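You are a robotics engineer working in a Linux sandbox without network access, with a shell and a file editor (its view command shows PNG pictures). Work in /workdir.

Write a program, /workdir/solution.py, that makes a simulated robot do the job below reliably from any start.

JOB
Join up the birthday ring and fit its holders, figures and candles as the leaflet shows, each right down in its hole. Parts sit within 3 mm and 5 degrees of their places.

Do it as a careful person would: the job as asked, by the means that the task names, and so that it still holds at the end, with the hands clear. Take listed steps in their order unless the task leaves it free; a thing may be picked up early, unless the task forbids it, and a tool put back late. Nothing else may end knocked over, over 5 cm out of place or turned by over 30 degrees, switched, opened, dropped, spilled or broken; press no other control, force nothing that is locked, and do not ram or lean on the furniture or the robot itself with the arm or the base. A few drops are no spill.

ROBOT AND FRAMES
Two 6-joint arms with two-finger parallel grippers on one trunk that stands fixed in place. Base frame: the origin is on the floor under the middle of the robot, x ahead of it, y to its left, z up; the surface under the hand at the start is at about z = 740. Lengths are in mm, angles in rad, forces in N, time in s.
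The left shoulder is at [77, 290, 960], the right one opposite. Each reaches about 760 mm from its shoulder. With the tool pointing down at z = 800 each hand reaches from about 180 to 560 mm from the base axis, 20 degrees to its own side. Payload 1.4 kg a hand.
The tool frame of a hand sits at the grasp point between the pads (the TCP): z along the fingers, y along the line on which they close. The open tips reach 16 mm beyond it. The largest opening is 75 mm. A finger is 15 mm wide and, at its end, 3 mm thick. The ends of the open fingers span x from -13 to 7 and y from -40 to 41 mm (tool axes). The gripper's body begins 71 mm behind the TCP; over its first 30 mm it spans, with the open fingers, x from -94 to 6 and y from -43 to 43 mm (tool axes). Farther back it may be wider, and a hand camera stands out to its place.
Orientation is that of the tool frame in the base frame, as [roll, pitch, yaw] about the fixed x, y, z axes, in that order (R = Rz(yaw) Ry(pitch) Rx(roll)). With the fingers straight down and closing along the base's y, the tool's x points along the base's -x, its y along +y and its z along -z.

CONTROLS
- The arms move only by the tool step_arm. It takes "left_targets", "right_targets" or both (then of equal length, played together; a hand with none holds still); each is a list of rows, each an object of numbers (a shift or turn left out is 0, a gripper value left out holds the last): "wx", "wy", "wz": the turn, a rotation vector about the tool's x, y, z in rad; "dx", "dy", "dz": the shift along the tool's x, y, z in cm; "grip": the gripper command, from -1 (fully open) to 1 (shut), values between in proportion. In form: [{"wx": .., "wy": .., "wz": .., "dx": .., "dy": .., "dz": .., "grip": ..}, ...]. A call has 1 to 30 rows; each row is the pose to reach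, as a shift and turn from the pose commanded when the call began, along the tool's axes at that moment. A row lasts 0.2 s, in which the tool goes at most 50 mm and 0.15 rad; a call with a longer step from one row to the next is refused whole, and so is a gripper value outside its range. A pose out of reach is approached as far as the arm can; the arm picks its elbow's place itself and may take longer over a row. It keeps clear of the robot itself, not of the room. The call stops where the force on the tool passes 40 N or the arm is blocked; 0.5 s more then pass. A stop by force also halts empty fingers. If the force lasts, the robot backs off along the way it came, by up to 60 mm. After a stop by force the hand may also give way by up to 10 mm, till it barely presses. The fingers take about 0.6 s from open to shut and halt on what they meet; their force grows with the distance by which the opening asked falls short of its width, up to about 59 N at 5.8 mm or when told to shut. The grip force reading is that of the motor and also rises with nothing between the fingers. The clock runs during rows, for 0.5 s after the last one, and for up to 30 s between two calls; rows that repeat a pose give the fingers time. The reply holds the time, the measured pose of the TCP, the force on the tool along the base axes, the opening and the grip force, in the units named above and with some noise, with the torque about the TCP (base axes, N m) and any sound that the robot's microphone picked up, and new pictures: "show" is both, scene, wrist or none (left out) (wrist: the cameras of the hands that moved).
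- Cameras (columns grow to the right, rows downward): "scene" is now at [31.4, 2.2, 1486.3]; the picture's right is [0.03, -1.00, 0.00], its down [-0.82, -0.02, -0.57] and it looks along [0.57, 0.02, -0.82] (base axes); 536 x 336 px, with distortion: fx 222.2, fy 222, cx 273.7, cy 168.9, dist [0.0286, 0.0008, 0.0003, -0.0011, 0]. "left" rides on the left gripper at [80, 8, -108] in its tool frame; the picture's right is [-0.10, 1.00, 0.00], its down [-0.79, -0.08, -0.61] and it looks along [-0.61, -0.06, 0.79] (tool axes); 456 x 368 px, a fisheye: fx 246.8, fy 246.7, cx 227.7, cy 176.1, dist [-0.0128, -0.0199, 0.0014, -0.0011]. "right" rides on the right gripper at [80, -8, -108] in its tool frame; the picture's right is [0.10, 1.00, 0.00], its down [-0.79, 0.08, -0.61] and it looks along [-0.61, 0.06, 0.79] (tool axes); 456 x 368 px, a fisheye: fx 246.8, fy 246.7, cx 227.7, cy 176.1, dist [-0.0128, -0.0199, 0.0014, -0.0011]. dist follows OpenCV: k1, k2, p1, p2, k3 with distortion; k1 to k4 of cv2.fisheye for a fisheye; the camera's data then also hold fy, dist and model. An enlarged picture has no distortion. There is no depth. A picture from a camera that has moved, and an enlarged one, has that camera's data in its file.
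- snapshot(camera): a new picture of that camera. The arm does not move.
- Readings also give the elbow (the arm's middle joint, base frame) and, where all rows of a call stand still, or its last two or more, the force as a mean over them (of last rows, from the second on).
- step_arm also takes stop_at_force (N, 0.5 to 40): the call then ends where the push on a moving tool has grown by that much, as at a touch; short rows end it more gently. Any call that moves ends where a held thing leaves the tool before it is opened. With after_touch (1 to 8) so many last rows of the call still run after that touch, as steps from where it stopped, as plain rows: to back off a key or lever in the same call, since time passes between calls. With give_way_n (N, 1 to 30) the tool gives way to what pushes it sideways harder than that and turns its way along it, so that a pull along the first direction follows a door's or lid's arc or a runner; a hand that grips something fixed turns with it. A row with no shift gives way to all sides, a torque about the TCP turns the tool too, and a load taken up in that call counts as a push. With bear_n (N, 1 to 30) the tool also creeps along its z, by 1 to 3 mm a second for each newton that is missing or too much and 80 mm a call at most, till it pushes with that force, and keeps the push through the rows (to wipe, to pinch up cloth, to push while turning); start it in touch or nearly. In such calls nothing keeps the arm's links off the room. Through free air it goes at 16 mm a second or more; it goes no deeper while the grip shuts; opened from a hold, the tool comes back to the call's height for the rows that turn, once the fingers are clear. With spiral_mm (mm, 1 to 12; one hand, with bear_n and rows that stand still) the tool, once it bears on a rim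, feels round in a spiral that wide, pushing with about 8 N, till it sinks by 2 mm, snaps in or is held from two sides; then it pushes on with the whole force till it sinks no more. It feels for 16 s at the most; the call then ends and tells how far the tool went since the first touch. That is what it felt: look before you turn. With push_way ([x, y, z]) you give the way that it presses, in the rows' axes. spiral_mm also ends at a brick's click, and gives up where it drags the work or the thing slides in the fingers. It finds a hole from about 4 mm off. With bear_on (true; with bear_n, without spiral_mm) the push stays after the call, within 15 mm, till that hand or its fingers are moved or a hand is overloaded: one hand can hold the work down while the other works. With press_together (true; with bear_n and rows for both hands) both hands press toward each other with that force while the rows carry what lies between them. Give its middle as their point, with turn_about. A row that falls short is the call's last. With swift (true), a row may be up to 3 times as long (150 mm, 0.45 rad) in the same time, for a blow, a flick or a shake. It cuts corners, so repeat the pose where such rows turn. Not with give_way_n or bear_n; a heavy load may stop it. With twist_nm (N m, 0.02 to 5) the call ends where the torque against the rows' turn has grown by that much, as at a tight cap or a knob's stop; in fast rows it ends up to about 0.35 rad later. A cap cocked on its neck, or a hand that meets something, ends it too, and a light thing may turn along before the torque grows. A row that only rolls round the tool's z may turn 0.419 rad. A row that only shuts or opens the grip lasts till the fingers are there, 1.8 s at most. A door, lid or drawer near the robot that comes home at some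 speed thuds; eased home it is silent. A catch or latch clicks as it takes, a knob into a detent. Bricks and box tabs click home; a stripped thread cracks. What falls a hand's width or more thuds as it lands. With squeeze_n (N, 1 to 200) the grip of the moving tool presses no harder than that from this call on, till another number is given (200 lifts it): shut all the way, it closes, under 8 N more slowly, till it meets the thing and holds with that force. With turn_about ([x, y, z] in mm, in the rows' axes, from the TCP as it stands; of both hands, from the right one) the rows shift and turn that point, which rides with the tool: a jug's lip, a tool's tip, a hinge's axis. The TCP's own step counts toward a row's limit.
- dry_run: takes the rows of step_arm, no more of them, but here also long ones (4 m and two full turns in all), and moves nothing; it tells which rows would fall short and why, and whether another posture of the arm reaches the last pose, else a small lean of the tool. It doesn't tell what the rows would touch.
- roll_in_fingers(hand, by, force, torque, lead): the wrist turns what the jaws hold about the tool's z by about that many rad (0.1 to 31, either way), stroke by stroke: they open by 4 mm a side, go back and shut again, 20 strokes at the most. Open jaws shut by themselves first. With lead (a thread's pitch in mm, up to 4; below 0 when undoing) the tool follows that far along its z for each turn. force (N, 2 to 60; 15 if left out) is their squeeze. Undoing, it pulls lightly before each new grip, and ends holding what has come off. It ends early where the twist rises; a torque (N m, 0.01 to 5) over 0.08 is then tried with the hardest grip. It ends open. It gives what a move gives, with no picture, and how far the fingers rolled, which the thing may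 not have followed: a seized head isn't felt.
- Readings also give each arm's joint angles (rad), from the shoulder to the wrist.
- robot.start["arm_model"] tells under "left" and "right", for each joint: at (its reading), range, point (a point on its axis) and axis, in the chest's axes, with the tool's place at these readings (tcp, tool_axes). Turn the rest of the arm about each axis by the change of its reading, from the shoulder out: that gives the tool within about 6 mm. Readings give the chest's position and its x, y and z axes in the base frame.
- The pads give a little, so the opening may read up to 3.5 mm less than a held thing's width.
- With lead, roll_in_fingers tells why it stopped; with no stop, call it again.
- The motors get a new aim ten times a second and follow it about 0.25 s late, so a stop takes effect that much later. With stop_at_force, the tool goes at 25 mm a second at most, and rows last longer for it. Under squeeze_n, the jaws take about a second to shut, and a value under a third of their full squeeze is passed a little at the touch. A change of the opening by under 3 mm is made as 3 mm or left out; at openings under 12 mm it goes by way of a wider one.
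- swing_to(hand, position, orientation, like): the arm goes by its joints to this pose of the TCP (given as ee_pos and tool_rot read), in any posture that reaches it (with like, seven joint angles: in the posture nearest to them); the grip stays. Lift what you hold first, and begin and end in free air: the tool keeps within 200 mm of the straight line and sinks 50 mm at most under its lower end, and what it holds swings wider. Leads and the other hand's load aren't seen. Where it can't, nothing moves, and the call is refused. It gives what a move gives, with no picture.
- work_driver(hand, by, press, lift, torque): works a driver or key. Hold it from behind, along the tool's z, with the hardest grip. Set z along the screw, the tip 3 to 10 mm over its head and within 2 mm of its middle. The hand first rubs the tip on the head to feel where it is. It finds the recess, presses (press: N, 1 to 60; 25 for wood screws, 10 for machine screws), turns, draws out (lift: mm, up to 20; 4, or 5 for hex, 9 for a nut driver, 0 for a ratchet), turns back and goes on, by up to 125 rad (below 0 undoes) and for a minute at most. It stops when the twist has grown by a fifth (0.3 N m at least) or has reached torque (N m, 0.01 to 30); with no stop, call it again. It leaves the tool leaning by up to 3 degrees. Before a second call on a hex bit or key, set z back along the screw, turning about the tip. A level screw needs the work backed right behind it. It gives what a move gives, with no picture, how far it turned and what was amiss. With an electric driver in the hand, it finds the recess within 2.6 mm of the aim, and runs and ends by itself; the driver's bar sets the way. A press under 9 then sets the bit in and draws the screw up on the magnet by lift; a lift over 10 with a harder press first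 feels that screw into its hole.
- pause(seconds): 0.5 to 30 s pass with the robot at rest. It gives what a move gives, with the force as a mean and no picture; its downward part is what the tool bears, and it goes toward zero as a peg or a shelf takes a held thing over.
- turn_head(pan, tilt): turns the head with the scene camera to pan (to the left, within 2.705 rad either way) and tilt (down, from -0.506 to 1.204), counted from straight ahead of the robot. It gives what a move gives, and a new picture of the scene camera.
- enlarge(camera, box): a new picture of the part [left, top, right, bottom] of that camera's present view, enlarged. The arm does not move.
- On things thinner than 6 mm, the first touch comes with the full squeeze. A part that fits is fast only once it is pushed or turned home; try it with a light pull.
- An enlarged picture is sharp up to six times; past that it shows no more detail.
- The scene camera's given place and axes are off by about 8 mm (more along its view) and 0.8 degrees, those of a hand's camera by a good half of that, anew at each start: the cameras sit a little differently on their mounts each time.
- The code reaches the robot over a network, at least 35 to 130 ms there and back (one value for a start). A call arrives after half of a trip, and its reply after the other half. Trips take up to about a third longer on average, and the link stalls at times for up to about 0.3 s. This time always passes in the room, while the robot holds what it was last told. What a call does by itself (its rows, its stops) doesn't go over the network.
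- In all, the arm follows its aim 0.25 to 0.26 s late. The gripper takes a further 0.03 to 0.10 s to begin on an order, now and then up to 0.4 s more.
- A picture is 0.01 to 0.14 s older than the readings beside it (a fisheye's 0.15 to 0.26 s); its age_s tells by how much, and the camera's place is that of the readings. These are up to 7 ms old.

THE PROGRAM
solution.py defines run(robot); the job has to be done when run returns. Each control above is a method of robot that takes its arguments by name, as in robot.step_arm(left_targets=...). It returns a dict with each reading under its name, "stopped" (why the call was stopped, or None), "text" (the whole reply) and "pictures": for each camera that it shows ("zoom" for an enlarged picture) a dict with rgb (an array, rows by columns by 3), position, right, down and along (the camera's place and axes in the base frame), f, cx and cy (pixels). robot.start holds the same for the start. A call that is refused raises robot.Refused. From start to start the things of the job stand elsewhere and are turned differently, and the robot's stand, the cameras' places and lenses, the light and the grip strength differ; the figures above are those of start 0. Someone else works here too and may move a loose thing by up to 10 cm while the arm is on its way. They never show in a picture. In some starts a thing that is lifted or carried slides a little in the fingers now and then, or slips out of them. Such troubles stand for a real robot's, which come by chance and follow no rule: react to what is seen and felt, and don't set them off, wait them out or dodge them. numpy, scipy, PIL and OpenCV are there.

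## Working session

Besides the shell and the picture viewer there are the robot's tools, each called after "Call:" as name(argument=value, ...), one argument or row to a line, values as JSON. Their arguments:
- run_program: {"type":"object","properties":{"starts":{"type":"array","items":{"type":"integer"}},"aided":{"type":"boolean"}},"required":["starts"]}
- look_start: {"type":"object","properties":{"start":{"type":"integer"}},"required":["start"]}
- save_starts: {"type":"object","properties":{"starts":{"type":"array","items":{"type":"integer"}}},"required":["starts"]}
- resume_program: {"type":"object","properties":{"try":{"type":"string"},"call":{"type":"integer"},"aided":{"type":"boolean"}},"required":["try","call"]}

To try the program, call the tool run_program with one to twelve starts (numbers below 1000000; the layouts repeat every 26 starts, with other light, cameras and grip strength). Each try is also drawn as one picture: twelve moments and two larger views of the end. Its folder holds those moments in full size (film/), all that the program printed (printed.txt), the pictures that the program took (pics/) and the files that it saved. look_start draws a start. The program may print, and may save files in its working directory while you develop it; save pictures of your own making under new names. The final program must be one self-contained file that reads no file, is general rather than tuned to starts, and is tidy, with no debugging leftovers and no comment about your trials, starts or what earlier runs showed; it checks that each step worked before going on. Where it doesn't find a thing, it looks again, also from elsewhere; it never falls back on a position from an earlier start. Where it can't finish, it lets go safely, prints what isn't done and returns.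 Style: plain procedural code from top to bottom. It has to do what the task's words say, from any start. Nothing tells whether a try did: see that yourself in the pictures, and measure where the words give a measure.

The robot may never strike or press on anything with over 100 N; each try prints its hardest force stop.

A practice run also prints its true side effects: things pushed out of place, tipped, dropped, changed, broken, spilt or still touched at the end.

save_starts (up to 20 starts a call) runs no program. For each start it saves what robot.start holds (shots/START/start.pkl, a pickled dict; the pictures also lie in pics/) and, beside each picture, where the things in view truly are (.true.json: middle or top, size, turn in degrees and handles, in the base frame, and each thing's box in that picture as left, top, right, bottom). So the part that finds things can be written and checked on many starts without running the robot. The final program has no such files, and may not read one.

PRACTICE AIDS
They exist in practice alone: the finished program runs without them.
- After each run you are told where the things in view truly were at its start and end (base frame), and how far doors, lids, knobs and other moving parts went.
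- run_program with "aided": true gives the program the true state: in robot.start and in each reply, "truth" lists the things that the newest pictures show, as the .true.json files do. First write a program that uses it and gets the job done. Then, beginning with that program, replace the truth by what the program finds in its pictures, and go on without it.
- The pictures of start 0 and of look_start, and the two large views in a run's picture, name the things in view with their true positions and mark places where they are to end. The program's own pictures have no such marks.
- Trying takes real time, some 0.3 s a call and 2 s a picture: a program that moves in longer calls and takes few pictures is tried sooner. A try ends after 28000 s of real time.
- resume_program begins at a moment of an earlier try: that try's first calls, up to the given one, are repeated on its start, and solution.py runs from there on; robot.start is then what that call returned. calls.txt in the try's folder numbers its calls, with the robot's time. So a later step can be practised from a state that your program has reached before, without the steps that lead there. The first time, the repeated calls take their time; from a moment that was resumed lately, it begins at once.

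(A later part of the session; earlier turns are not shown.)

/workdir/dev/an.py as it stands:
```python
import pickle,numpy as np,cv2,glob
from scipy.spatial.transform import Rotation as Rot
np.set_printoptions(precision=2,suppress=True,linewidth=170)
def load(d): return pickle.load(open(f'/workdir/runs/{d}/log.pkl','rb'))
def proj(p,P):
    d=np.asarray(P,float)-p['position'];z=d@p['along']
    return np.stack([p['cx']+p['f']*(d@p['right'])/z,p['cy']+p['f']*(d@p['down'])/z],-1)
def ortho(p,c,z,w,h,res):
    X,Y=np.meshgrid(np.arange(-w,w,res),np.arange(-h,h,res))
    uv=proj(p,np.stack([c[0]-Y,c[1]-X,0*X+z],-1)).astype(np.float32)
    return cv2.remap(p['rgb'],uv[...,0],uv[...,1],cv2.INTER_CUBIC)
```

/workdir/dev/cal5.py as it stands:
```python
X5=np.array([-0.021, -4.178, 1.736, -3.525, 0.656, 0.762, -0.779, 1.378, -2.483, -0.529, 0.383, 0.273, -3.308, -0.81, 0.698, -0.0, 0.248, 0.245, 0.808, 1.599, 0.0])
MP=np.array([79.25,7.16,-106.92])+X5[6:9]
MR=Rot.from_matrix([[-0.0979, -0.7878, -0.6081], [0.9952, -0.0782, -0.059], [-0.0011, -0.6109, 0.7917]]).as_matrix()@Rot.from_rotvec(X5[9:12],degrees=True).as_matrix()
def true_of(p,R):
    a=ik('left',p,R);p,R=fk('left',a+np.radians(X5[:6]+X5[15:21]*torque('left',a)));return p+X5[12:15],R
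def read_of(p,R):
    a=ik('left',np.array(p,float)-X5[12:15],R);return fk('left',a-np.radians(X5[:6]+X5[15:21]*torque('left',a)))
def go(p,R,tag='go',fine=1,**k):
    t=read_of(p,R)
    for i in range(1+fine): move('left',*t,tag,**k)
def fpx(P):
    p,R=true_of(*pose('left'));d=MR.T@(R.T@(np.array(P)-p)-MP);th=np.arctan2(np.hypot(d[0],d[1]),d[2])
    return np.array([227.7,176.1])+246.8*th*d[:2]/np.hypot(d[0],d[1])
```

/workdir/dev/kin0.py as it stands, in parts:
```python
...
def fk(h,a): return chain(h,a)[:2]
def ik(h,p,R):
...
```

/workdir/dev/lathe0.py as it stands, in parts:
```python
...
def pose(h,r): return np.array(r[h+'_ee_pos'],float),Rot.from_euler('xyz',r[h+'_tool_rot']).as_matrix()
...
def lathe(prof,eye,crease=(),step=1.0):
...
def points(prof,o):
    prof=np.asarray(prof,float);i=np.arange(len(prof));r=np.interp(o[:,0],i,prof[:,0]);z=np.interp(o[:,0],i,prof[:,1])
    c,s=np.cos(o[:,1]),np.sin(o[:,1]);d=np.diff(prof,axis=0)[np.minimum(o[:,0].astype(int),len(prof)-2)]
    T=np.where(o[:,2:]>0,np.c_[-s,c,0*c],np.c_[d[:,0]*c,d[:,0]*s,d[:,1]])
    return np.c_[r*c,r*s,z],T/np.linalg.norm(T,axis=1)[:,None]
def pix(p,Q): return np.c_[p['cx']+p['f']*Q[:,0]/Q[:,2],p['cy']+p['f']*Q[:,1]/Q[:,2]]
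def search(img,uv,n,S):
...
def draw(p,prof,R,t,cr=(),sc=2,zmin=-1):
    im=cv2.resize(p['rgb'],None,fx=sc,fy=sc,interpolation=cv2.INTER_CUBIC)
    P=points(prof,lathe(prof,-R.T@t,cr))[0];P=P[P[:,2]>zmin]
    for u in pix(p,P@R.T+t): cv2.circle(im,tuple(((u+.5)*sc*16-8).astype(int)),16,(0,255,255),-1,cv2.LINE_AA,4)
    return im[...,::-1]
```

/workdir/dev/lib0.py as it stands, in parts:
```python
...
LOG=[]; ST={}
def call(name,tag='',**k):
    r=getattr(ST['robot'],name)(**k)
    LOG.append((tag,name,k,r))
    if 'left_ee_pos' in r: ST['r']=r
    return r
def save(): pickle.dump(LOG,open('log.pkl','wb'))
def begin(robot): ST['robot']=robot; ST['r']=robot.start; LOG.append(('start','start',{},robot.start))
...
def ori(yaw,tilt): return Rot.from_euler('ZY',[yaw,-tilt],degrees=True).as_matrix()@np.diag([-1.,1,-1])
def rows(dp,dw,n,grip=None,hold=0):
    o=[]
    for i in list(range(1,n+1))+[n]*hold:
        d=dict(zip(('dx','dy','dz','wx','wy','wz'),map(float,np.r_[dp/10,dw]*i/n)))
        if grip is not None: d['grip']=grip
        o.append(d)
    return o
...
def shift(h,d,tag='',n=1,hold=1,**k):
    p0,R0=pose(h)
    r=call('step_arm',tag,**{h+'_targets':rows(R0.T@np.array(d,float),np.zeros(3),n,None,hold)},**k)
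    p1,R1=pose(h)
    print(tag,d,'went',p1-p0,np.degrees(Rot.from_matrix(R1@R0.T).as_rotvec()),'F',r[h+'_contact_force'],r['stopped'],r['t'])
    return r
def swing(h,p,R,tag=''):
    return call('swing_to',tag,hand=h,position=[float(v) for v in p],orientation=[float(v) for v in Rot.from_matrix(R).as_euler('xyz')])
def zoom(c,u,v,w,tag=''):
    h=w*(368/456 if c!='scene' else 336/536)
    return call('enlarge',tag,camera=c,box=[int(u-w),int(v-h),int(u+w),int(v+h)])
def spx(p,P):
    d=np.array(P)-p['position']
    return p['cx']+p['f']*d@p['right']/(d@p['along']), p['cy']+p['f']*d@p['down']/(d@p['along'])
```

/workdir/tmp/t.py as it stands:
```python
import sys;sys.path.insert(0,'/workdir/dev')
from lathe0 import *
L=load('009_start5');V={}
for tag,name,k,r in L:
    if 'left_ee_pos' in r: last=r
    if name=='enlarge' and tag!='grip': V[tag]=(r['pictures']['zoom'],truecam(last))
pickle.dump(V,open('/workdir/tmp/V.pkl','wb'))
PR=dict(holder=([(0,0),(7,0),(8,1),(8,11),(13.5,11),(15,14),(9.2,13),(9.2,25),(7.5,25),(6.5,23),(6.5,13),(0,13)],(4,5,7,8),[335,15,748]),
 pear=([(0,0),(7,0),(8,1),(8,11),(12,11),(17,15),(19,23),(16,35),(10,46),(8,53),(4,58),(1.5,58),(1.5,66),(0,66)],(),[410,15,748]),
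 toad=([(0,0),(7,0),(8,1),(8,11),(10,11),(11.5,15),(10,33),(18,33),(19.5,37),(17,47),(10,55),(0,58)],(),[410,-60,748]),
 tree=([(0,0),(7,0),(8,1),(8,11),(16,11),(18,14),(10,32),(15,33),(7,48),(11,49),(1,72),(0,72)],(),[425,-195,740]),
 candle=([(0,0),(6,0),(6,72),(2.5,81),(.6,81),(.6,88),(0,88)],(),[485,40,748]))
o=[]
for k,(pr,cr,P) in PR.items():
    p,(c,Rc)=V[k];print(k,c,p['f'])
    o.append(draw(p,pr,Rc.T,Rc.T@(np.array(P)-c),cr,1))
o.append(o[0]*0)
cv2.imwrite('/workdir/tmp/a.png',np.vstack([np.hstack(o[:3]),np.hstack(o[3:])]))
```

View /workdir/tmp/a.png

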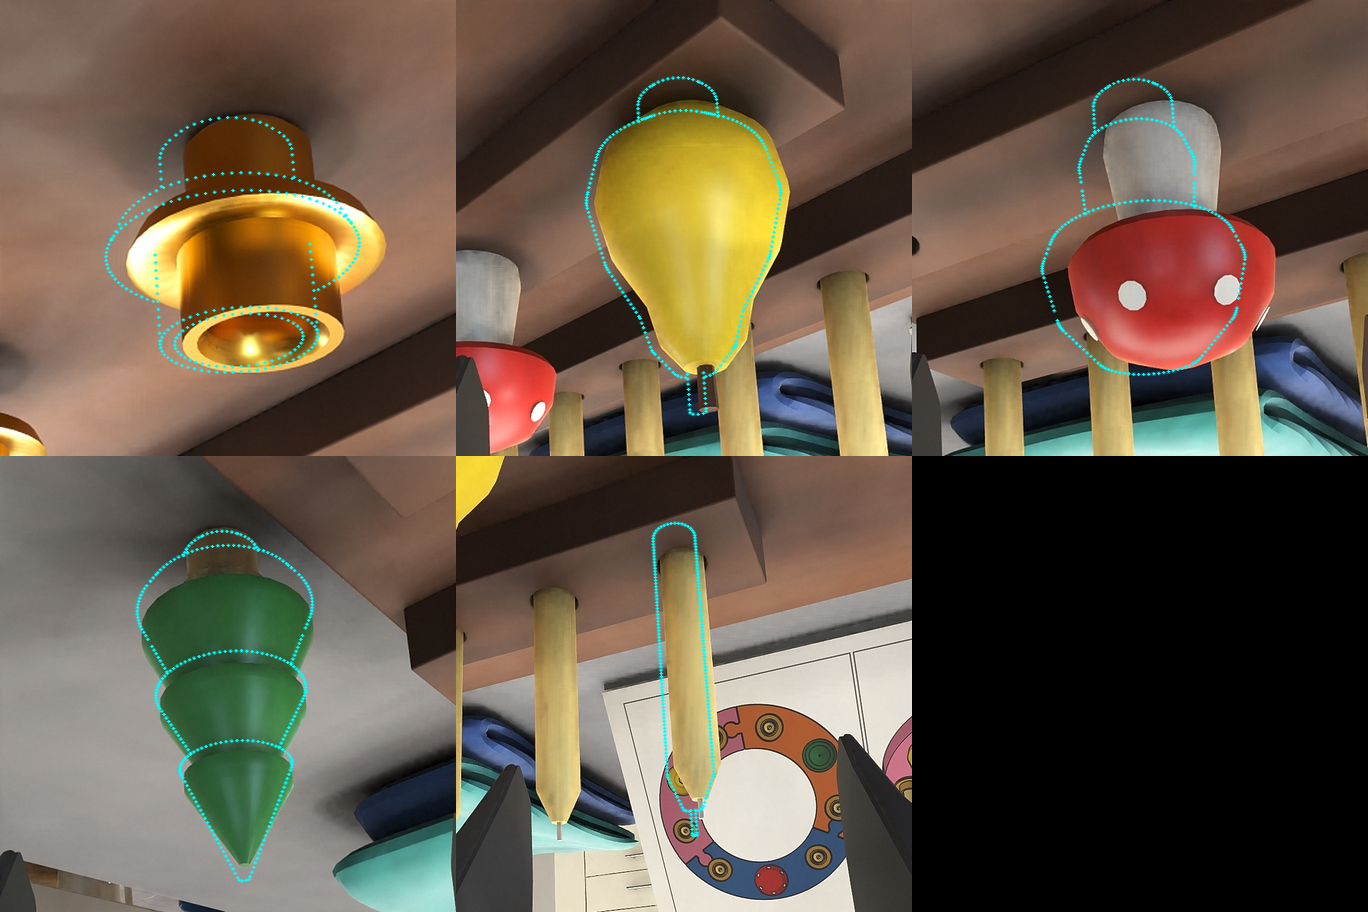

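```bash
cd /workdir && cat >> dev/lathe0.py <<'EOF'
def fitl(p,prof,R,t,cr=(),scales=(30,16,8,4,3),zmin=-1,tilt=False,free=None,sig=1.0,hide=None):
    img=cv2.GaussianBlur(p['rgb'].astype(np.float32),(0,0),0.8);prof0=np.array(prof,float);prof=prof0.copy()
    for S in scales:
        o=lathe(prof,-R.T@t,cr,0.5);P,T=points(prof,o);k=P[:,2]>zmin;o,P,T=o[k],P[k],T[k]
        uv=pix(p,P@R.T+t);tt=pix(p,(P+.1*T)@R.T+t)-uv;tt/=np.linalg.norm(tt,axis=1)[:,None];n=np.c_[-tt[:,1],tt[:,0]]
        d,w=search(img,uv,n,S);ok=w>4
        if hide is not None: ok&=~hide[np.clip(uv[:,1],0,hide.shape[0]-1).astype(int),np.clip(uv[:,0],0,hide.shape[1]-1).astype(int)]
        tg=uv+d[:,None]*n
        def un(x):
            pr=prof+(x[5:].reshape(-1,2)*free if free is not None else 0)
            return pr,R@Rot.from_rotvec([x[3],x[4],0]).as_matrix(),t+x[:3]
        def f(x):
            pr,R1,t1=un(x)
            return np.r_[((pix(p,points(pr,o[ok])[0]@R1.T+t1)-tg[ok])*n[ok]).sum(1),x[3:5]*(1 if tilt else 1e3),(pr-prof0).ravel()/sig*.3,x[5:]*1e-3]
        x=least_squares(f,np.zeros(5+(prof.size if free is not None else 0)),loss='cauchy',f_scale=max(.4,S/6)).x
        res=f(x)[:ok.sum()];prof,R,t=un(x)
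    return prof,R,t,np.median(abs(res))
EOF
cat > tmp/t2.py <<'EOF'
exec(open('/workdir/tmp/t.py').read().split('o=[]')[0])
o=[]
PR['tree']=([(0,0),(7,0),(8,1),(8,17),(16,17),(18,19),(10,35),(15,36),(7,49),(11,50),(1,70),(0,70)],(),[425,-195,740])
for k,(pr,cr,P) in PR.items():
    p,(c,Rc)=V[k];t=Rc.T@(np.array(P)-c)+np.array([{'holder':2.2,'pear':1.4,'toad':4,'tree':0,'candle':2.5}[k],0,0])
    zm=-1 if k in('holder','tree') else 13
    _,R,t,e=fitl(p,pr,Rc.T,t,cr,(12,8,4),zmin=zm)
    free=np.ones((len(pr),2));free[[0,-1],0]=0;free[:2,1]=0
    pr,R,t,e=fitl(p,pr,R,t,cr,(10,8,6,4,3,3),zmin=zm,free=free,tilt=True)
    print(k,c+Rc@t,(Rc@R)[:,2],e,np.round(pr,1).tolist())
    o.append(draw(p,pr,R,t,cr,1))
o.append(o[0]*0)
cv2.imwrite('/workdir/tmp/a.png',np.vstack([np.hstack(o[:3]),np.hstack(o[3:])]))
EOF
python3 tmp/t2.py
```

```text
holder [333.21  20.89 751.  ] [0.01 0.01 1.  ] 0.10125644221697569 [[0.0, 0.0], [6.4, 0.0], [7.5, 1.1], [7.5, 11.0], [13.3, 11.7], [14.8, 14.7], [9.0, 13.0], [9.1, 24.6], [7.4, 24.6], [6.8, 24.3], [6.5, 13.0], [0.0, 13.0]]
pear [409.57  17.29 748.4 ] [-0.01  0.02  1.  ] 0.07919708999197576 [[0.0, 0.0], [7.0, 0.0], [8.0, 1.0], [8.0, 11.0], [12.2, 10.8], [16.9, 15.4], [18.8, 24.3], [16.3, 34.3], [10.2, 44.8], [8.1, 53.1], [4.2, 58.1], [1.6, 58.0], [1.9, 66.3], [0.0, 66.0]]
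toad [408.99 -53.77 750.4 ] [-0.02  0.02  1.  ] 0.13852497700947908 [[0.0, 0.0], [7.0, 0.0], [8.0, 1.0], [8.0, 11.0], [11.8, 11.1], [11.1, 15.0], [8.4, 32.9], [18.3, 36.2], [19.4, 37.6], [17.4, 46.6], [13.2, 51.8], [0.0, 57.9]]
tree [ 426.24 -195.91  740.91] [-0.05  0.04  1.  ] 0.42379478424264205 [[0.0, 0.0], [7.0, 0.0], [8.0, 1.0], [29.4, 17.1], [16.0, 17.0], [17.8, 18.5], [10.3, 35.2], [14.8, 35.9], [7.4, 49.3], [11.0, 51.8], [1.2, 69.0], [0.0, 69.9]]
candle [494.83  38.9  753.35] [-0.3   0.09  0.95] 0.10572881181511773 [[0.0, 0.0], [6.6, 0.0], [5.7, 71.8], [2.1, 81.6], [0.5, 81.0], [0.6, 87.5], [0.0, 88.1]]
```

View /workdir/tmp/a.png

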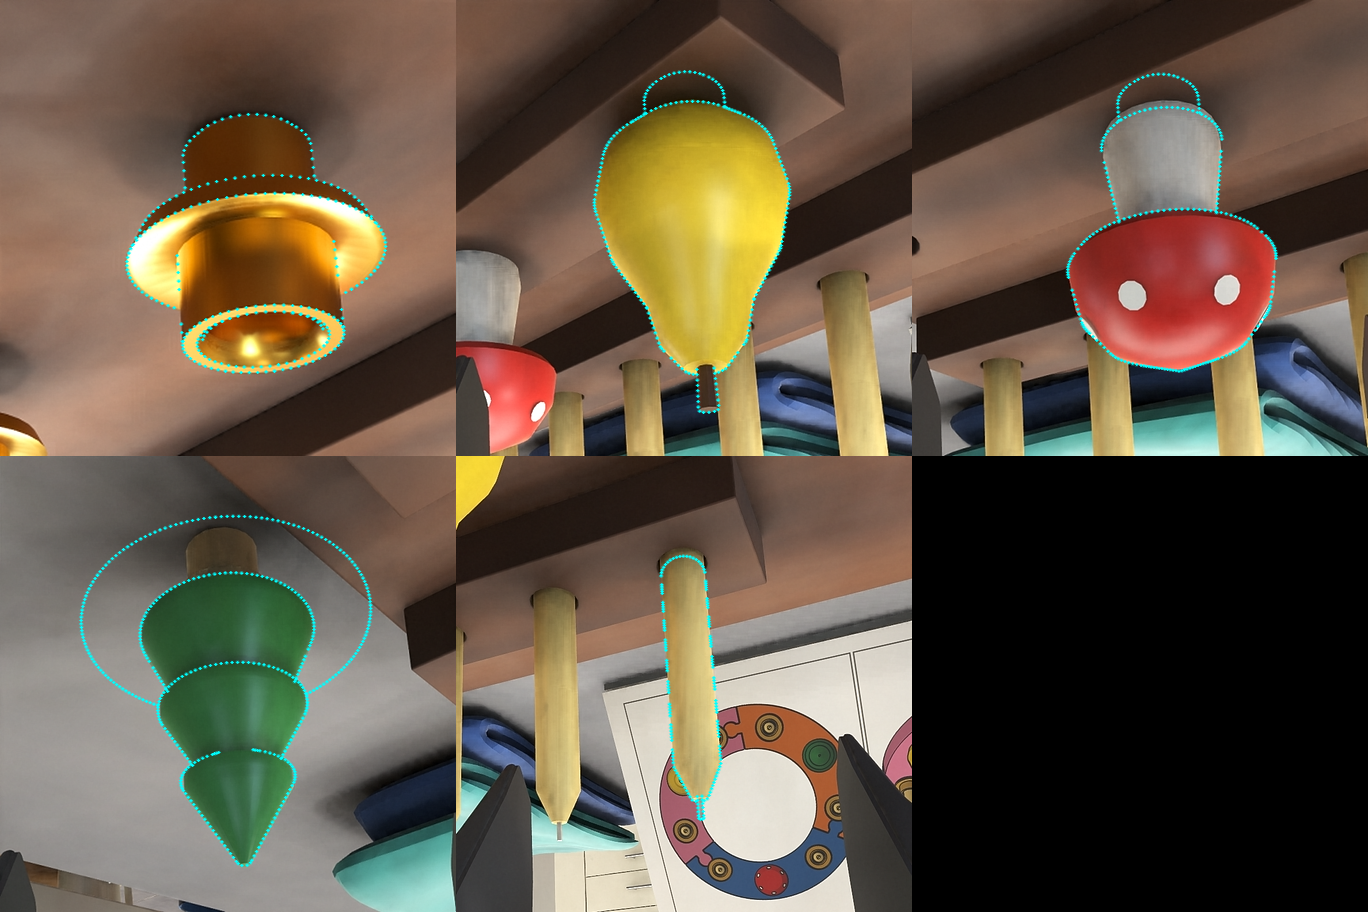

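```bash
cd /workdir && mkdir -p src && cat > dev/x2.py <<'EOF'
PROF=dict(holder=([(0,0),(6.6,0),(7.7,1.1),(7.7,11.0),(13.5,11.7),(15,14.9),(9.2,13),(9.2,25),(7.5,25),(6.7,24),(6.7,13),(0,13)],(4,5,7,8)),
 pear=([(0,0),(6.6,0),(7.7,1.1),(7.7,11),(12.2,11),(16.9,15.4),(18.8,24.3),(16.3,34.3),(10.2,44.8),(8.1,53.1),(4.2,58.1),(1.6,58),(1.8,66.3),(0,66.3)],()),
 toad=([(0,0),(6.6,0),(7.7,1.1),(7.7,11),(10,11),(11.3,15),(8.6,34),(18.5,35.5),(19.5,37.6),(17.4,46.6),(13.2,51.8),(7,56),(0,58)],()),
 tree=([(0,0),(6.6,0),(7.7,1.1),(7.7,17),(16,17),(17.8,18.5),(10.3,35.2),(14.8,35.9),(7.4,50.5),(11,51.8),(1.2,69),(0,69)],()),
 candle=([(0,0),(6,0),(6,72),(2.3,81.5),(.5,81.5),(.5,88),(0,88)],()))
def coarse(rgb,uv,n,S):
    img=cv2.GaussianBlur(rgb.astype(np.float32),(0,0),1.5)[::2,::2]
    gx,gy=cv2.Sobel(img,-1,1,0)/8,cv2.Sobel(img,-1,0,1)/8
    xx,xy,yy=(gx*gx).sum(2),(gx*gy).sum(2),(gy*gy).sum(2);tot=xx+yy+1e-6;a=np.arange(12)*np.pi/12
    M=np.array([cv2.GaussianBlur((((np.cos(b)**2*xx+np.sin(2*b)*xy+np.sin(b)**2*yy)/tot)**4*np.sqrt(tot)/(np.sqrt(tot)+5)).astype(np.float32),(0,0),1.2) for b in a])
    S=int(S/2);M=np.pad(M,((0,0),(S,S),(S,S)));sc=np.zeros((2*S+1,2*S+1))
    for (u,v),k in zip(np.round(uv/2).astype(int),np.round(np.arctan2(n[:,1],n[:,0])/np.pi*12).astype(int)%12):
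        if 0<=u<img.shape[1] and 0<=v<img.shape[0]: sc+=M[k,v:v+2*S+1,u:u+2*S+1]
    j=np.unravel_index(sc.argmax(),sc.shape);return (np.array(j[::-1])-S)*2.,sc.max()/len(uv)
NP=[0]
def look(kind,P,half,zmin=-1,S=60,tag=None,Rw=np.eye(3)):
    u,w=fpx(np.array(P)+Rw@[0,0,PROF[kind][0][-1][1]/2+3]);p=zoom('left',u,w,half,tag or kind)['pictures']['zoom']
    pp,RR=true_of(*pose('left'));c,Rc=pp+RR@MP,RR@MR
    pr,cr=PROF[kind];R=Rc.T@Rw;t=Rc.T@(np.array(P)-c)
    Q,T=points(pr,lathe(pr,-R.T@t,cr));T=T[Q[:,2]>zmin];Q=Q[Q[:,2]>zmin];uv=pix(p,Q@R.T+t);tt=pix(p,(Q+.1*T)@R.T+t)-uv
    d,s=coarse(p['rgb'],uv,np.c_[-tt[:,1],tt[:,0]],S);t=t+np.r_[d,0]*t[2]/p['f']
    _,R,t,e=fitl(p,pr,R,t,cr,(8,4,3),zmin=zmin)
    NP[0]+=1;cv2.imwrite(f'fit{NP[0]:02d}.png',draw(p,pr,R,t,cr,1))
    print('look',kind,c+Rc@t,'score %.2f res %.2f'%(s,e));return c+Rc@t
def grip(g,**k):
    r=call('step_arm','grip',left_targets=[{'grip':g}],**k);print('grip',g,r['left_width'],r['left_grasp_force'],r['t']);return r
EOF
cat > tmp/run.py <<'EOF'
def run(robot):
    begin(robot)
    swing('right',[230,-450,1030],ori(-28,0))
    call('turn_head',pan=0.1,tilt=0.95)
    swing('left',[330,100,930],ori(-30,30))
    for name,P,h,yaw,w in (('holder',[335,15,748],19,-46,38),('pear',[410,15,748],20,-39,62),('toad',[410,-60,748],33,-35,62),('tree',[425,-195,740],15,-45,64),('candle',[485,40,748],50,-15,84)):
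        R=ori(yaw,40);P=np.array(P,float);tip=16*R[:,2]
        T=P+[0,0,h+4]-tip
        go(T-40*R[:,2]+[0,0,70],R,fine=0,grip=-1);go(T-40*R[:,2]+[0,0,15],R,fine=0)
        P=look(name,P,w+10,-1 if name in('holder','tree') else 13)
        T=P+[0,0,h+4]-tip
        go(T-15*R[:,2]+[0,0,8],R,fine=0);go(T,R)
        zoom('left',227,150,90,'before')
        grip(1,squeeze_n=15)
        go(T+[0,0,45],R,fine=0)
        u,v=fpx(P+[0,0,45+PROF[name][0][-1][1]/2]);zoom('left',u,v,w,'held_'+name)
        zoom('scene',*spx(robot_scene(),P+[0,0,70]),44,'side_'+name)
        go(T+[0,0,15],R,fine=0);go(T+[0,0,3],R,fine=0)
        shift('left',[0,0,-8],'down',n=4,stop_at_force=6)
        grip(-0.5)
        go(T-40*R[:,2]+[0,0,15],R,fine=0);go(T-40*R[:,2]+[0,0,70],R,fine=0)
    for g in (-1,0,1):
        grip(g);zoom('left',227,150,90,'fingers')
    zoom('left',227,150,38,'fingers')
    save()
def robot_scene(): return [r for t,n,k,r in LOG if n=='turn_head'][-1]['pictures']['scene']
EOF
cat > tmp/mk.sh <<'EOF'
cd /workdir; (cat dev/lib0.py dev/kin0.py dev/cal5.py; echo "from scipy.optimize import least_squares"; sed -n '/^def lathe/,$p' dev/lathe0.py; cat dev/x2.py tmp/run.py) > solution.py
EOF
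sh tmp/mk.sh; python3 -c "import solution"
```

```text
(no output)
```

Call:
run_program(
  starts=[5],
)

```text
start 5: the program ran to its end; ended at 113 s after 95 calls; force stops 0; side effects: none; picture: runs/010_start5/film.png
truly, at the start (base frame, mm): blue ring piece middle [430.0, 205.0, 758.0], turned -90.0 degrees; orange ring piece middle [504.0, 549.0, 758.0], turned 14.0 degrees; pink ring piece middle [270.0, 541.0, 758.0], turned 68.0 degrees; candle holder middle [335.0, 15.0, 760.0], turned -90.0 degrees; birthday candle middle [485.0, 40.0, 792.0], turned -90.0 degrees; candle holder middle [335.0, -60.0, 760.0], turned -90.0 degrees; birthday candle middle [485.0, 0.0, 792.0], turned -90.0 degrees; candle holder middle [335.0, -135.0, 760.0], turned -90.0 degrees; birthday candle middle [485.0, -40.0, 792.0], turned -90.0 degrees; candle holder middle [267.0, 15.0, 760.0], turned -90.0 degrees; birthday candle middle [485.0, -80.0, 792.0], turned -90.0 degrees; candle holder middle [267.0, -60.0, 760.0], turned -90.0 degrees; birthday candle middle [485.0, -120.0, 792.0], turned -90.0 degrees; candle holder middle [267.0, -135.0, 760.0], turned -90.0 degrees; birthday candle middle [485.0, -160.0, 792.0], turned -90.0 degrees; toadstool figure middle [410.0, -60.0, 777.0], turned -90.0 degrees
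truly, at the end (base frame, mm): blue ring piece middle [430.0, 205.0, 758.0], turned -90.0 degrees; orange ring piece middle [504.0, 549.0, 758.0], turned 14.0 degrees; pink ring piece middle [270.0, 541.0, 758.0], turned 68.0 degrees; candle holder middle [336.0, 14.0, 760.0], turned -90.0 degrees; birthday candle middle [493.0, 38.0, 808.0], turned -92.0 degrees; candle holder middle [326.0, -62.0, 760.0], turned -100.0 degrees; birthday candle middle [485.0, 0.0, 792.0], turned -91.0 degrees; candle holder middle [335.0, -135.0, 760.0], turned -90.0 degrees; birthday candle middle [485.0, -40.0, 792.0], turned -90.0 degrees; candle holder middle [267.0, 15.0, 760.0], turned -90.0 degrees; birthday candle middle [485.0, -80.0, 792.0], turned -90.0 degrees; candle holder middle [267.0, -60.0, 760.0], turned -90.0 degrees; birthday candle middle [485.0, -120.0, 792.0], turned -90.0 degrees; candle holder middle [267.0, -135.0, 760.0], turned -90.0 degrees; birthday candle middle [485.0, -160.0, 792.0], turned -90.0 degrees; toadstool figure middle [367.0, -4.0, 768.0], turned 124.0 degrees
 [-0.43 -0.68  0.17] F [-0.3, -0.9, 0.3] None 56.5
go err [ 3.11 -1.62  6.92] [-0.85 -0.82  0.18] F [-2.6, 2.4, 1.7] None 57.5
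down [0, 0, -8] went [ 2.  -3.9  1.1] [-0.57 -1.    0.07] F [1.9, -1.7, -1.2] stopped in row 4 (left hand): the force on the tool changed by as much as was asked; the commanded pose now lies on the row's line, as far along as the tool got 59.0
grip -0.5 56.1 0.0 60.0
go err [ 1.67 -1.78 -0.04] [-0.28 -0.49 -0.33] F [0.8, 0.5, -0.1] None 61.3
go err [-1.56  2.57 -2.64] [0.47 0.58 0.18] F [-0.8, 1.0, 0.2] None 62.5
go err [2.14 0.61 6.16] [-0.53 -0.46  0.47] F [-0.8, 1.6, 0.3] None 64.4
go err [ 0.09 -0.95  2.54] [ 0.03  0.01 -0.2 ] F [0.3, 0.1, 0.2] None 65.8
look tree [ 426.12 -196.22  740.49] score 0.56 res 0.57
go err [-4.02  1.49 -2.95] [ 0.53  0.41 -0.05] F [-0.7, 1.0, 0.4] None 67.4
go err [-0.6  -0.96 -1.49] [-0.22 -0.2   0.19] F [-1.2, 1.6, -0.3] None 68.5
go err [ 1.3  -2.46  1.31] [-0.28 -0.38 -0.08] F [-1.0, 1.9, 0.0] None 69.5
grip 1 33.4 13.5 73.7
go err [-0.99  1.3  -8.49] [ 0.43  0.47 -0.27] F [-0.8, 0.8, -0.9] None 75.0
go err [ 2.08 -3.07 13.24] [-0.76 -0.31  0.21] F [2.8, -3.7, 0.4] None 76.3
go err [-0.09  2.82 -3.22] [0.28 0.19 0.15] F [-2.7, 2.2, 1.4] None 77.4
down [0, 0, -8] went [ 1.3 -3.4 -1. ] [-0.84 -0.62 -0.09] F [0.2, 0.0, 1.9] None 79.0
grip -0.5 56.5 0.0 80.1
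go err [-1.01  2.14 -9.67] [ 0.36  0.27 -0.05] F [0.9, -0.5, 0.1] None 81.3
go err [-0.75 -1.13 -2.83] [ 0.3  -0.05 -0.19] F [-0.4, -0.3, -0.8] None 82.9
go err [ 1.26 -2.62  4.45] [-0.31 -0.14  0.08] F [2.5, -2.6, 0.1] None 85.3
go err [-3.06  0.9   3.46] [-0.06 -0.01 -0.03] F [-1.1, -1.0, -0.4] None 86.8
look candle [481.3   45.94 746.36] score 0.50 res 0.15
go err [-1.46  2.97 -2.32] [0.63 0.31 0.29] F [-1.4, 0.2, 0.3] None 88.3
go err [ 0.74 -0.84  0.09] [ 0.01 -0.08 -0.02] F [-0.4, -0.4, 0.3] None 89.3
go err [ 1.04 -0.74  0.29] [-0.07 -0.06  0.08] F [-1.1, 0.7, -0.6] None 90.4
grip 1 11.2 16.5 95.8
go err [ 0.51  1.81 -4.56] [ 0.16  0.1  -0.01] F [0.0, 0.4, -1.5] None 97.0
go err [ 1.13 -0.17  5.8 ] [-0.05 -0.34  0.04] F [0.1, 0.3, 0.2] None 98.4
go err [ 7.22 -3.53 13.01] [-1.14 -1.73  0.07] F [0.7, 0.6, 5.4] None 99.4
down [0, 0, -8] went [ 2.1 -2.4 -1.2] [-0.49 -1.12 -0.02] F [-0.3, -0.7, 6.1] None 101.1
grip -0.5 56.8 0.1 102.3
go err [-0.16 -1.26 -8.22] [0.   0.81 0.04] F [0.5, 0.5, 0.3] None 103.6
go err [-2.5   1.46 -2.99] [0.26 0.31 0.04] F [0.1, 0.0, -1.0] None 105.0
grip -1 74.8 0.1 106.1
grip 0 38.7 0.0 109.3
grip 1 0.0 0.1 112.3
```

```bash
cd /workdir && head -42 runs/010_start5/printed.txt; cat > tmp/tags.py <<'EOF'
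import sys;sys.path.insert(0,'/workdir/dev')
from an import *
L=load(sys.argv[1]);sc=float(sys.argv[3]);n=int(sys.argv[2]);ims=[]
for i,(tag,name,k,r) in enumerate(L):
    if name=='enlarge' and any(tag.startswith(t) for t in sys.argv[4:]):
        im=cv2.resize(r['pictures']['zoom']['rgb'][...,::-1],None,fx=sc,fy=sc,interpolation=cv2.INTER_AREA if sc<1 else cv2.INTER_CUBIC);cv2.putText(im,f'{i} {tag}',(3,14),0,.45,(0,255,255),1);ims.append(im)
H=max(i.shape[0] for i in ims);W=max(i.shape[1] for i in ims);o=np.zeros(((len(ims)+n-1)//n*H,n*W,3),np.uint8)
for k,i in enumerate(ims): o[k//n*H:k//n*H+i.shape[0],k%n*W:k%n*W+i.shape[1]]=i
cv2.imwrite('/workdir/tmp/a.png',o)
EOF
python3 tmp/tags.py 010_start5 4 0.85 before held fingers
```

```text
go err [1.39 3.31 0.76] [ 0.31 -0.46  0.35] F [2.3, -2.6, 0.2] None 5.5
go err [-0.13 -0.77  0.54] [ 0.13 -0.06 -0.19] F [-0.8, -0.2, 1.0] None 6.8
look holder [333.91  18.55 748.33] score 0.62 res 0.22
go err [-2.97  2.48 -3.34] [ 0.21  0.33 -0.09] F [-0.7, 0.0, -0.1] None 8.2
go err [-1.59 -0.96  0.95] [ 0.08  0.13 -0.05] F [-0.7, 0.5, 0.8] None 9.2
go err [ 0.31 -0.76  0.15] [0.02 0.02 0.1 ] F [-0.4, 1.5, 0.0] None 10.3
grip 1 17.6 14.2 15.3
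go err [-0.01  1.76 -3.27] [0.23 0.48 0.13] F [0.4, -0.5, -0.7] None 16.5
go err [ 1.52 -1.08  4.27] [-0.2  -0.29 -0.09] F [0.2, 1.0, 0.0] None 18.0
go err [ 0.13  0.82 -0.79] [-0.09 -0.1  -0.02] F [-0.1, 0.3, -1.9] None 19.1
down [0, 0, -8] went [ 3.8 -3.4 -2. ] [-0.81 -0.89 -0.07] F [1.1, -0.6, -0.8] stopped in row 5 (left hand): the force on the tool changed by as much as was asked; the commanded pose now lies on the row's line, as far along as the tool got 20.8
grip -0.5 56.5 0.1 21.9
go err [ 2.69 -1.56  1.71] [-0.31 -0.4  -0.15] F [-0.3, 0.9, 0.0] None 23.1
go err [-3.8   2.13 -3.2 ] [0.57 0.69 0.03] F [0.4, 0.7, -0.6] None 24.4
go err [-0.61 -2.85  4.73] [-0.42 -0.21 -0.  ] F [1.0, -0.6, -0.2] None 25.9
go err [ 0.06 -0.61  0.1 ] [-0.1  -0.18  0.13] F [-0.8, 0.1, -0.2] None 27.4
look pear [410.46  17.74 748.5 ] score 0.64 res 0.08
go err [-0.4   3.71 -4.93] [0.46 0.29 0.18] F [-2.3, 0.8, 0.6] None 28.9
go err [0.26 1.17 1.48] [0.39 0.27 0.03] F [-0.7, 0.9, 0.7] None 30.0
go err [ 3.46 -1.93  3.38] [-0.53 -0.68  0.09] F [0.5, -0.1, 0.6] None 31.1
grip 1 35.9 13.9 34.7
go err [-2.25  1.74 -6.15] [ 0.52  0.75 -0.24] F [-0.1, 0.5, -0.6] None 35.9
go err [ 2.19 -2.81  6.17] [-0.59 -0.46  0.06] F [-1.6, 0.3, 1.0] None 37.3
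go err [ 2.   -1.98  2.98] [-0.42 -0.62  0.01] F [0.1, -0.5, 0.8] None 38.4
down [0, 0, -8] went [ 1.4 -1.  -4.1] [-0.22 -0.19 -0.04] F [-1.4, -0.6, 3.6] None 40.1
grip -0.5 55.9 0.1 41.1
go err [-1.1   0.83 -8.87] [ 0.79  0.78 -0.09] F [2.6, -1.6, -1.4] None 42.4
go err [-1.98  2.39 -2.05] [ 0.3   0.08 -0.05] F [-0.9, 1.1, -1.3] None 43.9
go err [0.82 0.95 5.21] [-0.41 -0.   -0.26] F [-0.2, 0.5, 0.2] None 45.3
go err [ 0.52 -1.36  2.07] [-0.2  -0.06  0.04] F [-0.6, 1.1, 1.6] None 46.8
look toad [406.75 -54.39 748.83] score 0.60 res 0.49
go err [-4.07 -0.44 -2.18] [0.44 0.24 0.18] F [0.3, 0.2, -0.5] None 48.1
go err [2.83 1.16 0.71] [ 0.34 -0.25  0.44] F [-1.8, 0.3, -0.4] None 49.2
go err [ 1.33 -1.04  0.51] [-0.42  0.06 -0.15] F [-0.9, -0.9, 0.4] None 50.2
grip 1 37.8 10.2 53.8
go err [-0.92  0.64 -6.19] [ 0.33  0.43 -0.23] F [0.4, 1.2, -0.1] None 55.1
go err [ 1.02 -1.42  8.6 ] [-0.43 -0.68  0.17] F [-0.3, -0.9, 0.3] None 56.5
go err [ 3.11 -1.62  6.92] [-0.85 -0.82  0.18] F [-2.6, 2.4, 1.7] None 57.5
down [0, 0, -8] went [ 2.  -3.9  1.1] [-0.57 -1.    0.07] F [1.9, -1.7, -1.2] stopped in row 4 (left hand): the force on the tool changed by as much as was asked; the commanded pose now lies on the row's line, as far along as the tool got 59.0
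grip -0.5 56.1 0.0 60.0
go err [ 1.67 -1.78 -0.04] [-0.28 -0.49 -0.33] F [0.8, 0.5, -0.1] None 61.3
go err [-1.56  2.57 -2.64] [0.47 0.58 0.18] F [-0.8, 1.0, 0.2] None 62.5
```

View /workdir/tmp/a.png

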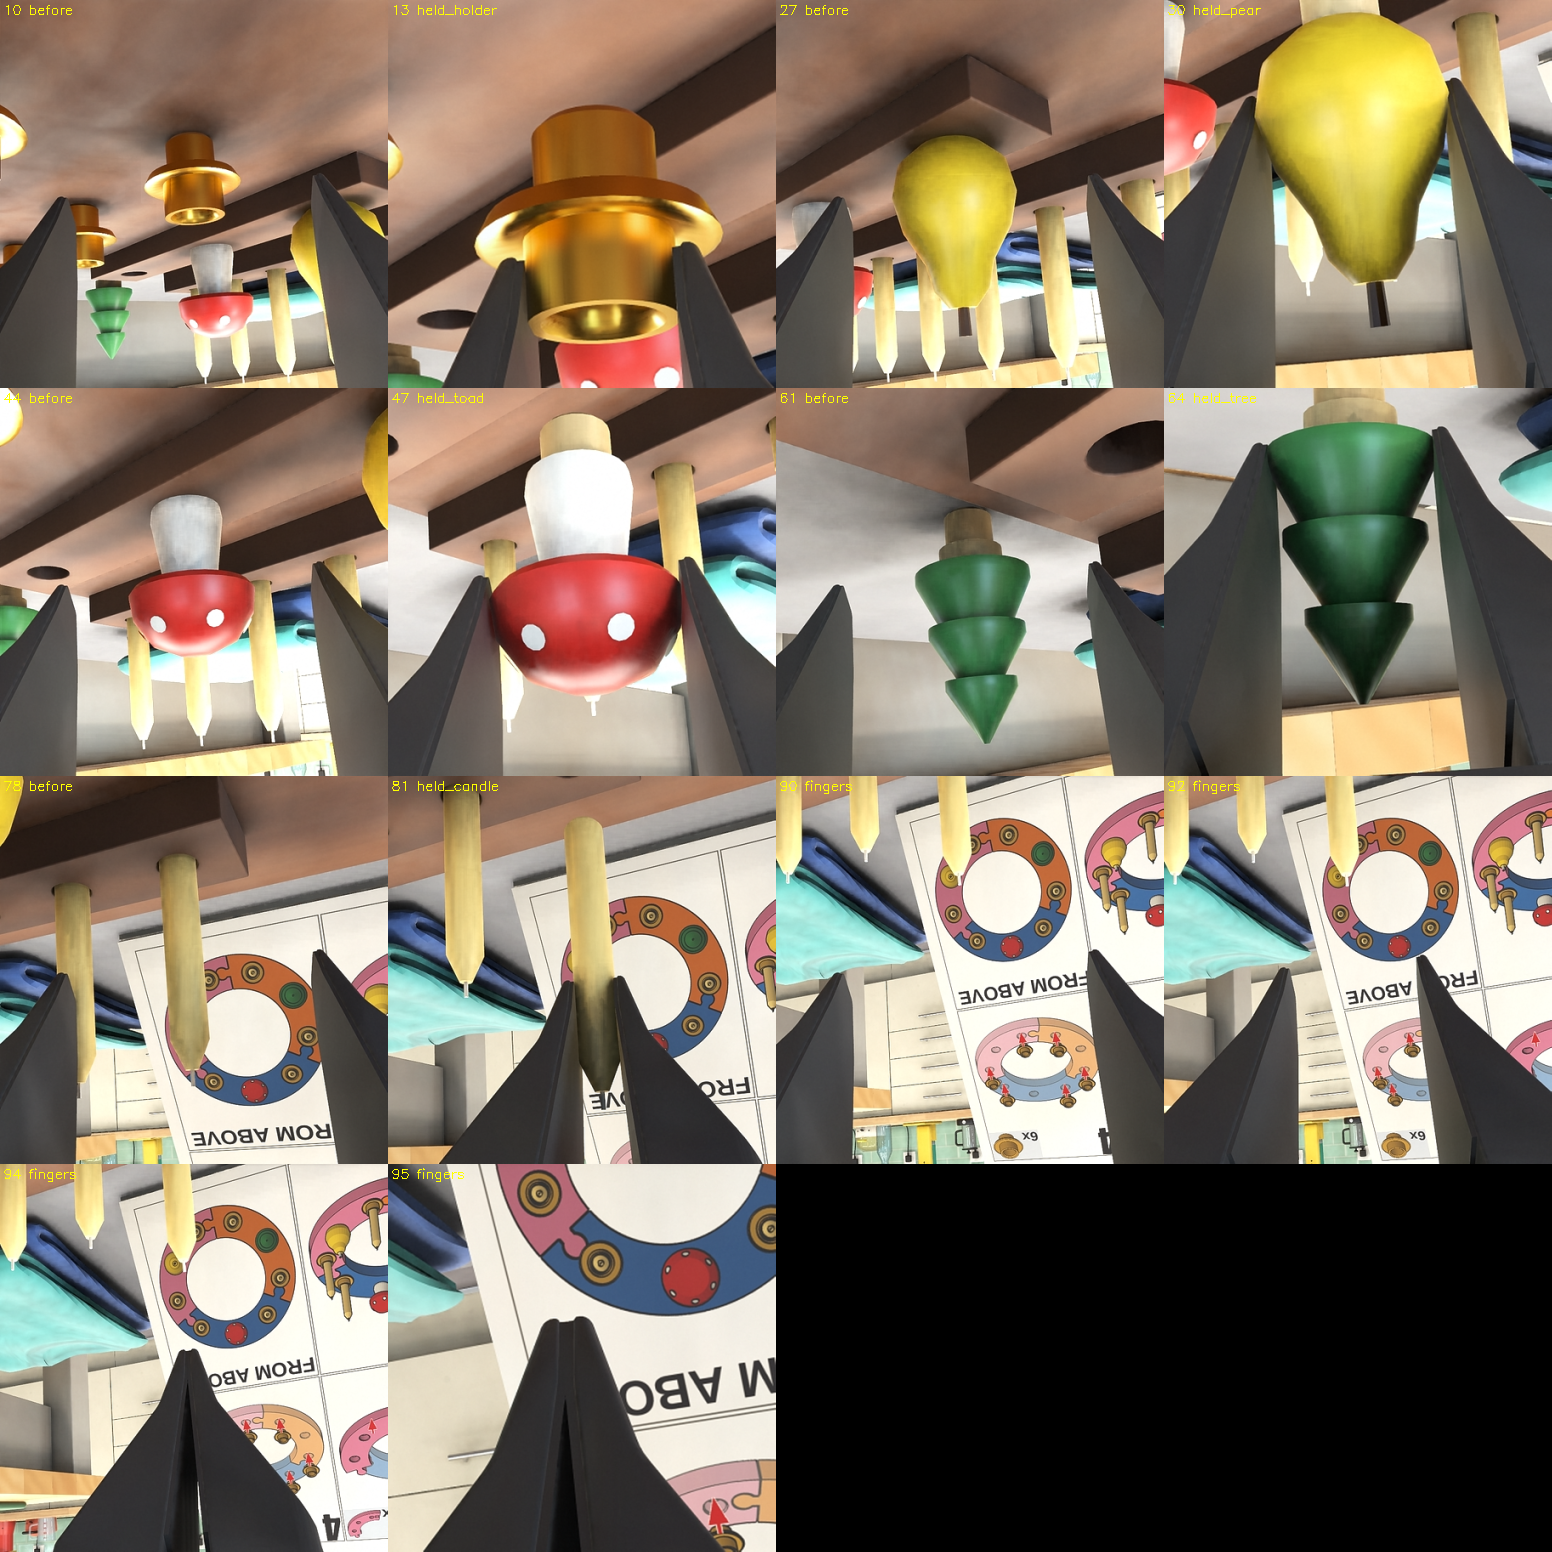

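```bash
cd /workdir
cat > tmp/run.py <<'EOF'
def run(robot):
    begin(robot);rng=np.random.default_rng(1)
    for PP in (([400,200,900],ori(-15,0),[330,-150,900],ori(25,0)),([480,40,900],ori(-30,35),[500,-330,900],ori(0,35))):
        C={'left':(np.array(PP[0],float),PP[1]),'right':(np.array(PP[2],float),PP[3])}
        for h in C: swing(h,*C[h],'swing_'+h)
        A0={h:ik(h,*C[h]) for h in C};A=dict(A0)
        for i in range(36):
            k={};amp=[3,1.5,.7,.3][i%4]
            for h in C:
                A[h]=(A0[h] if i%4==0 else A[h])+np.radians(rng.uniform(-amp,amp,6));p,R=fk(h,A[h]);p0,R0=C[h];C[h]=(p,R)
                k[h+'_targets']=rows(R0.T@(p-p0),Rot.from_matrix(R0.T@R).as_rotvec(),4 if i%4==0 else 2)
            call('step_arm',('m',{h:A[h].copy() for h in A}),**k)
            if i%9==4:
                call('pause',('p',{h:A[h].copy() for h in A}),seconds=0.5);call('pause',('p',{h:A[h].copy() for h in A}),seconds=5)
    save()
EOF
(cat dev/lib0.py dev/kin0.py tmp/run.py) > solution.py
```

```text
(no output)
```

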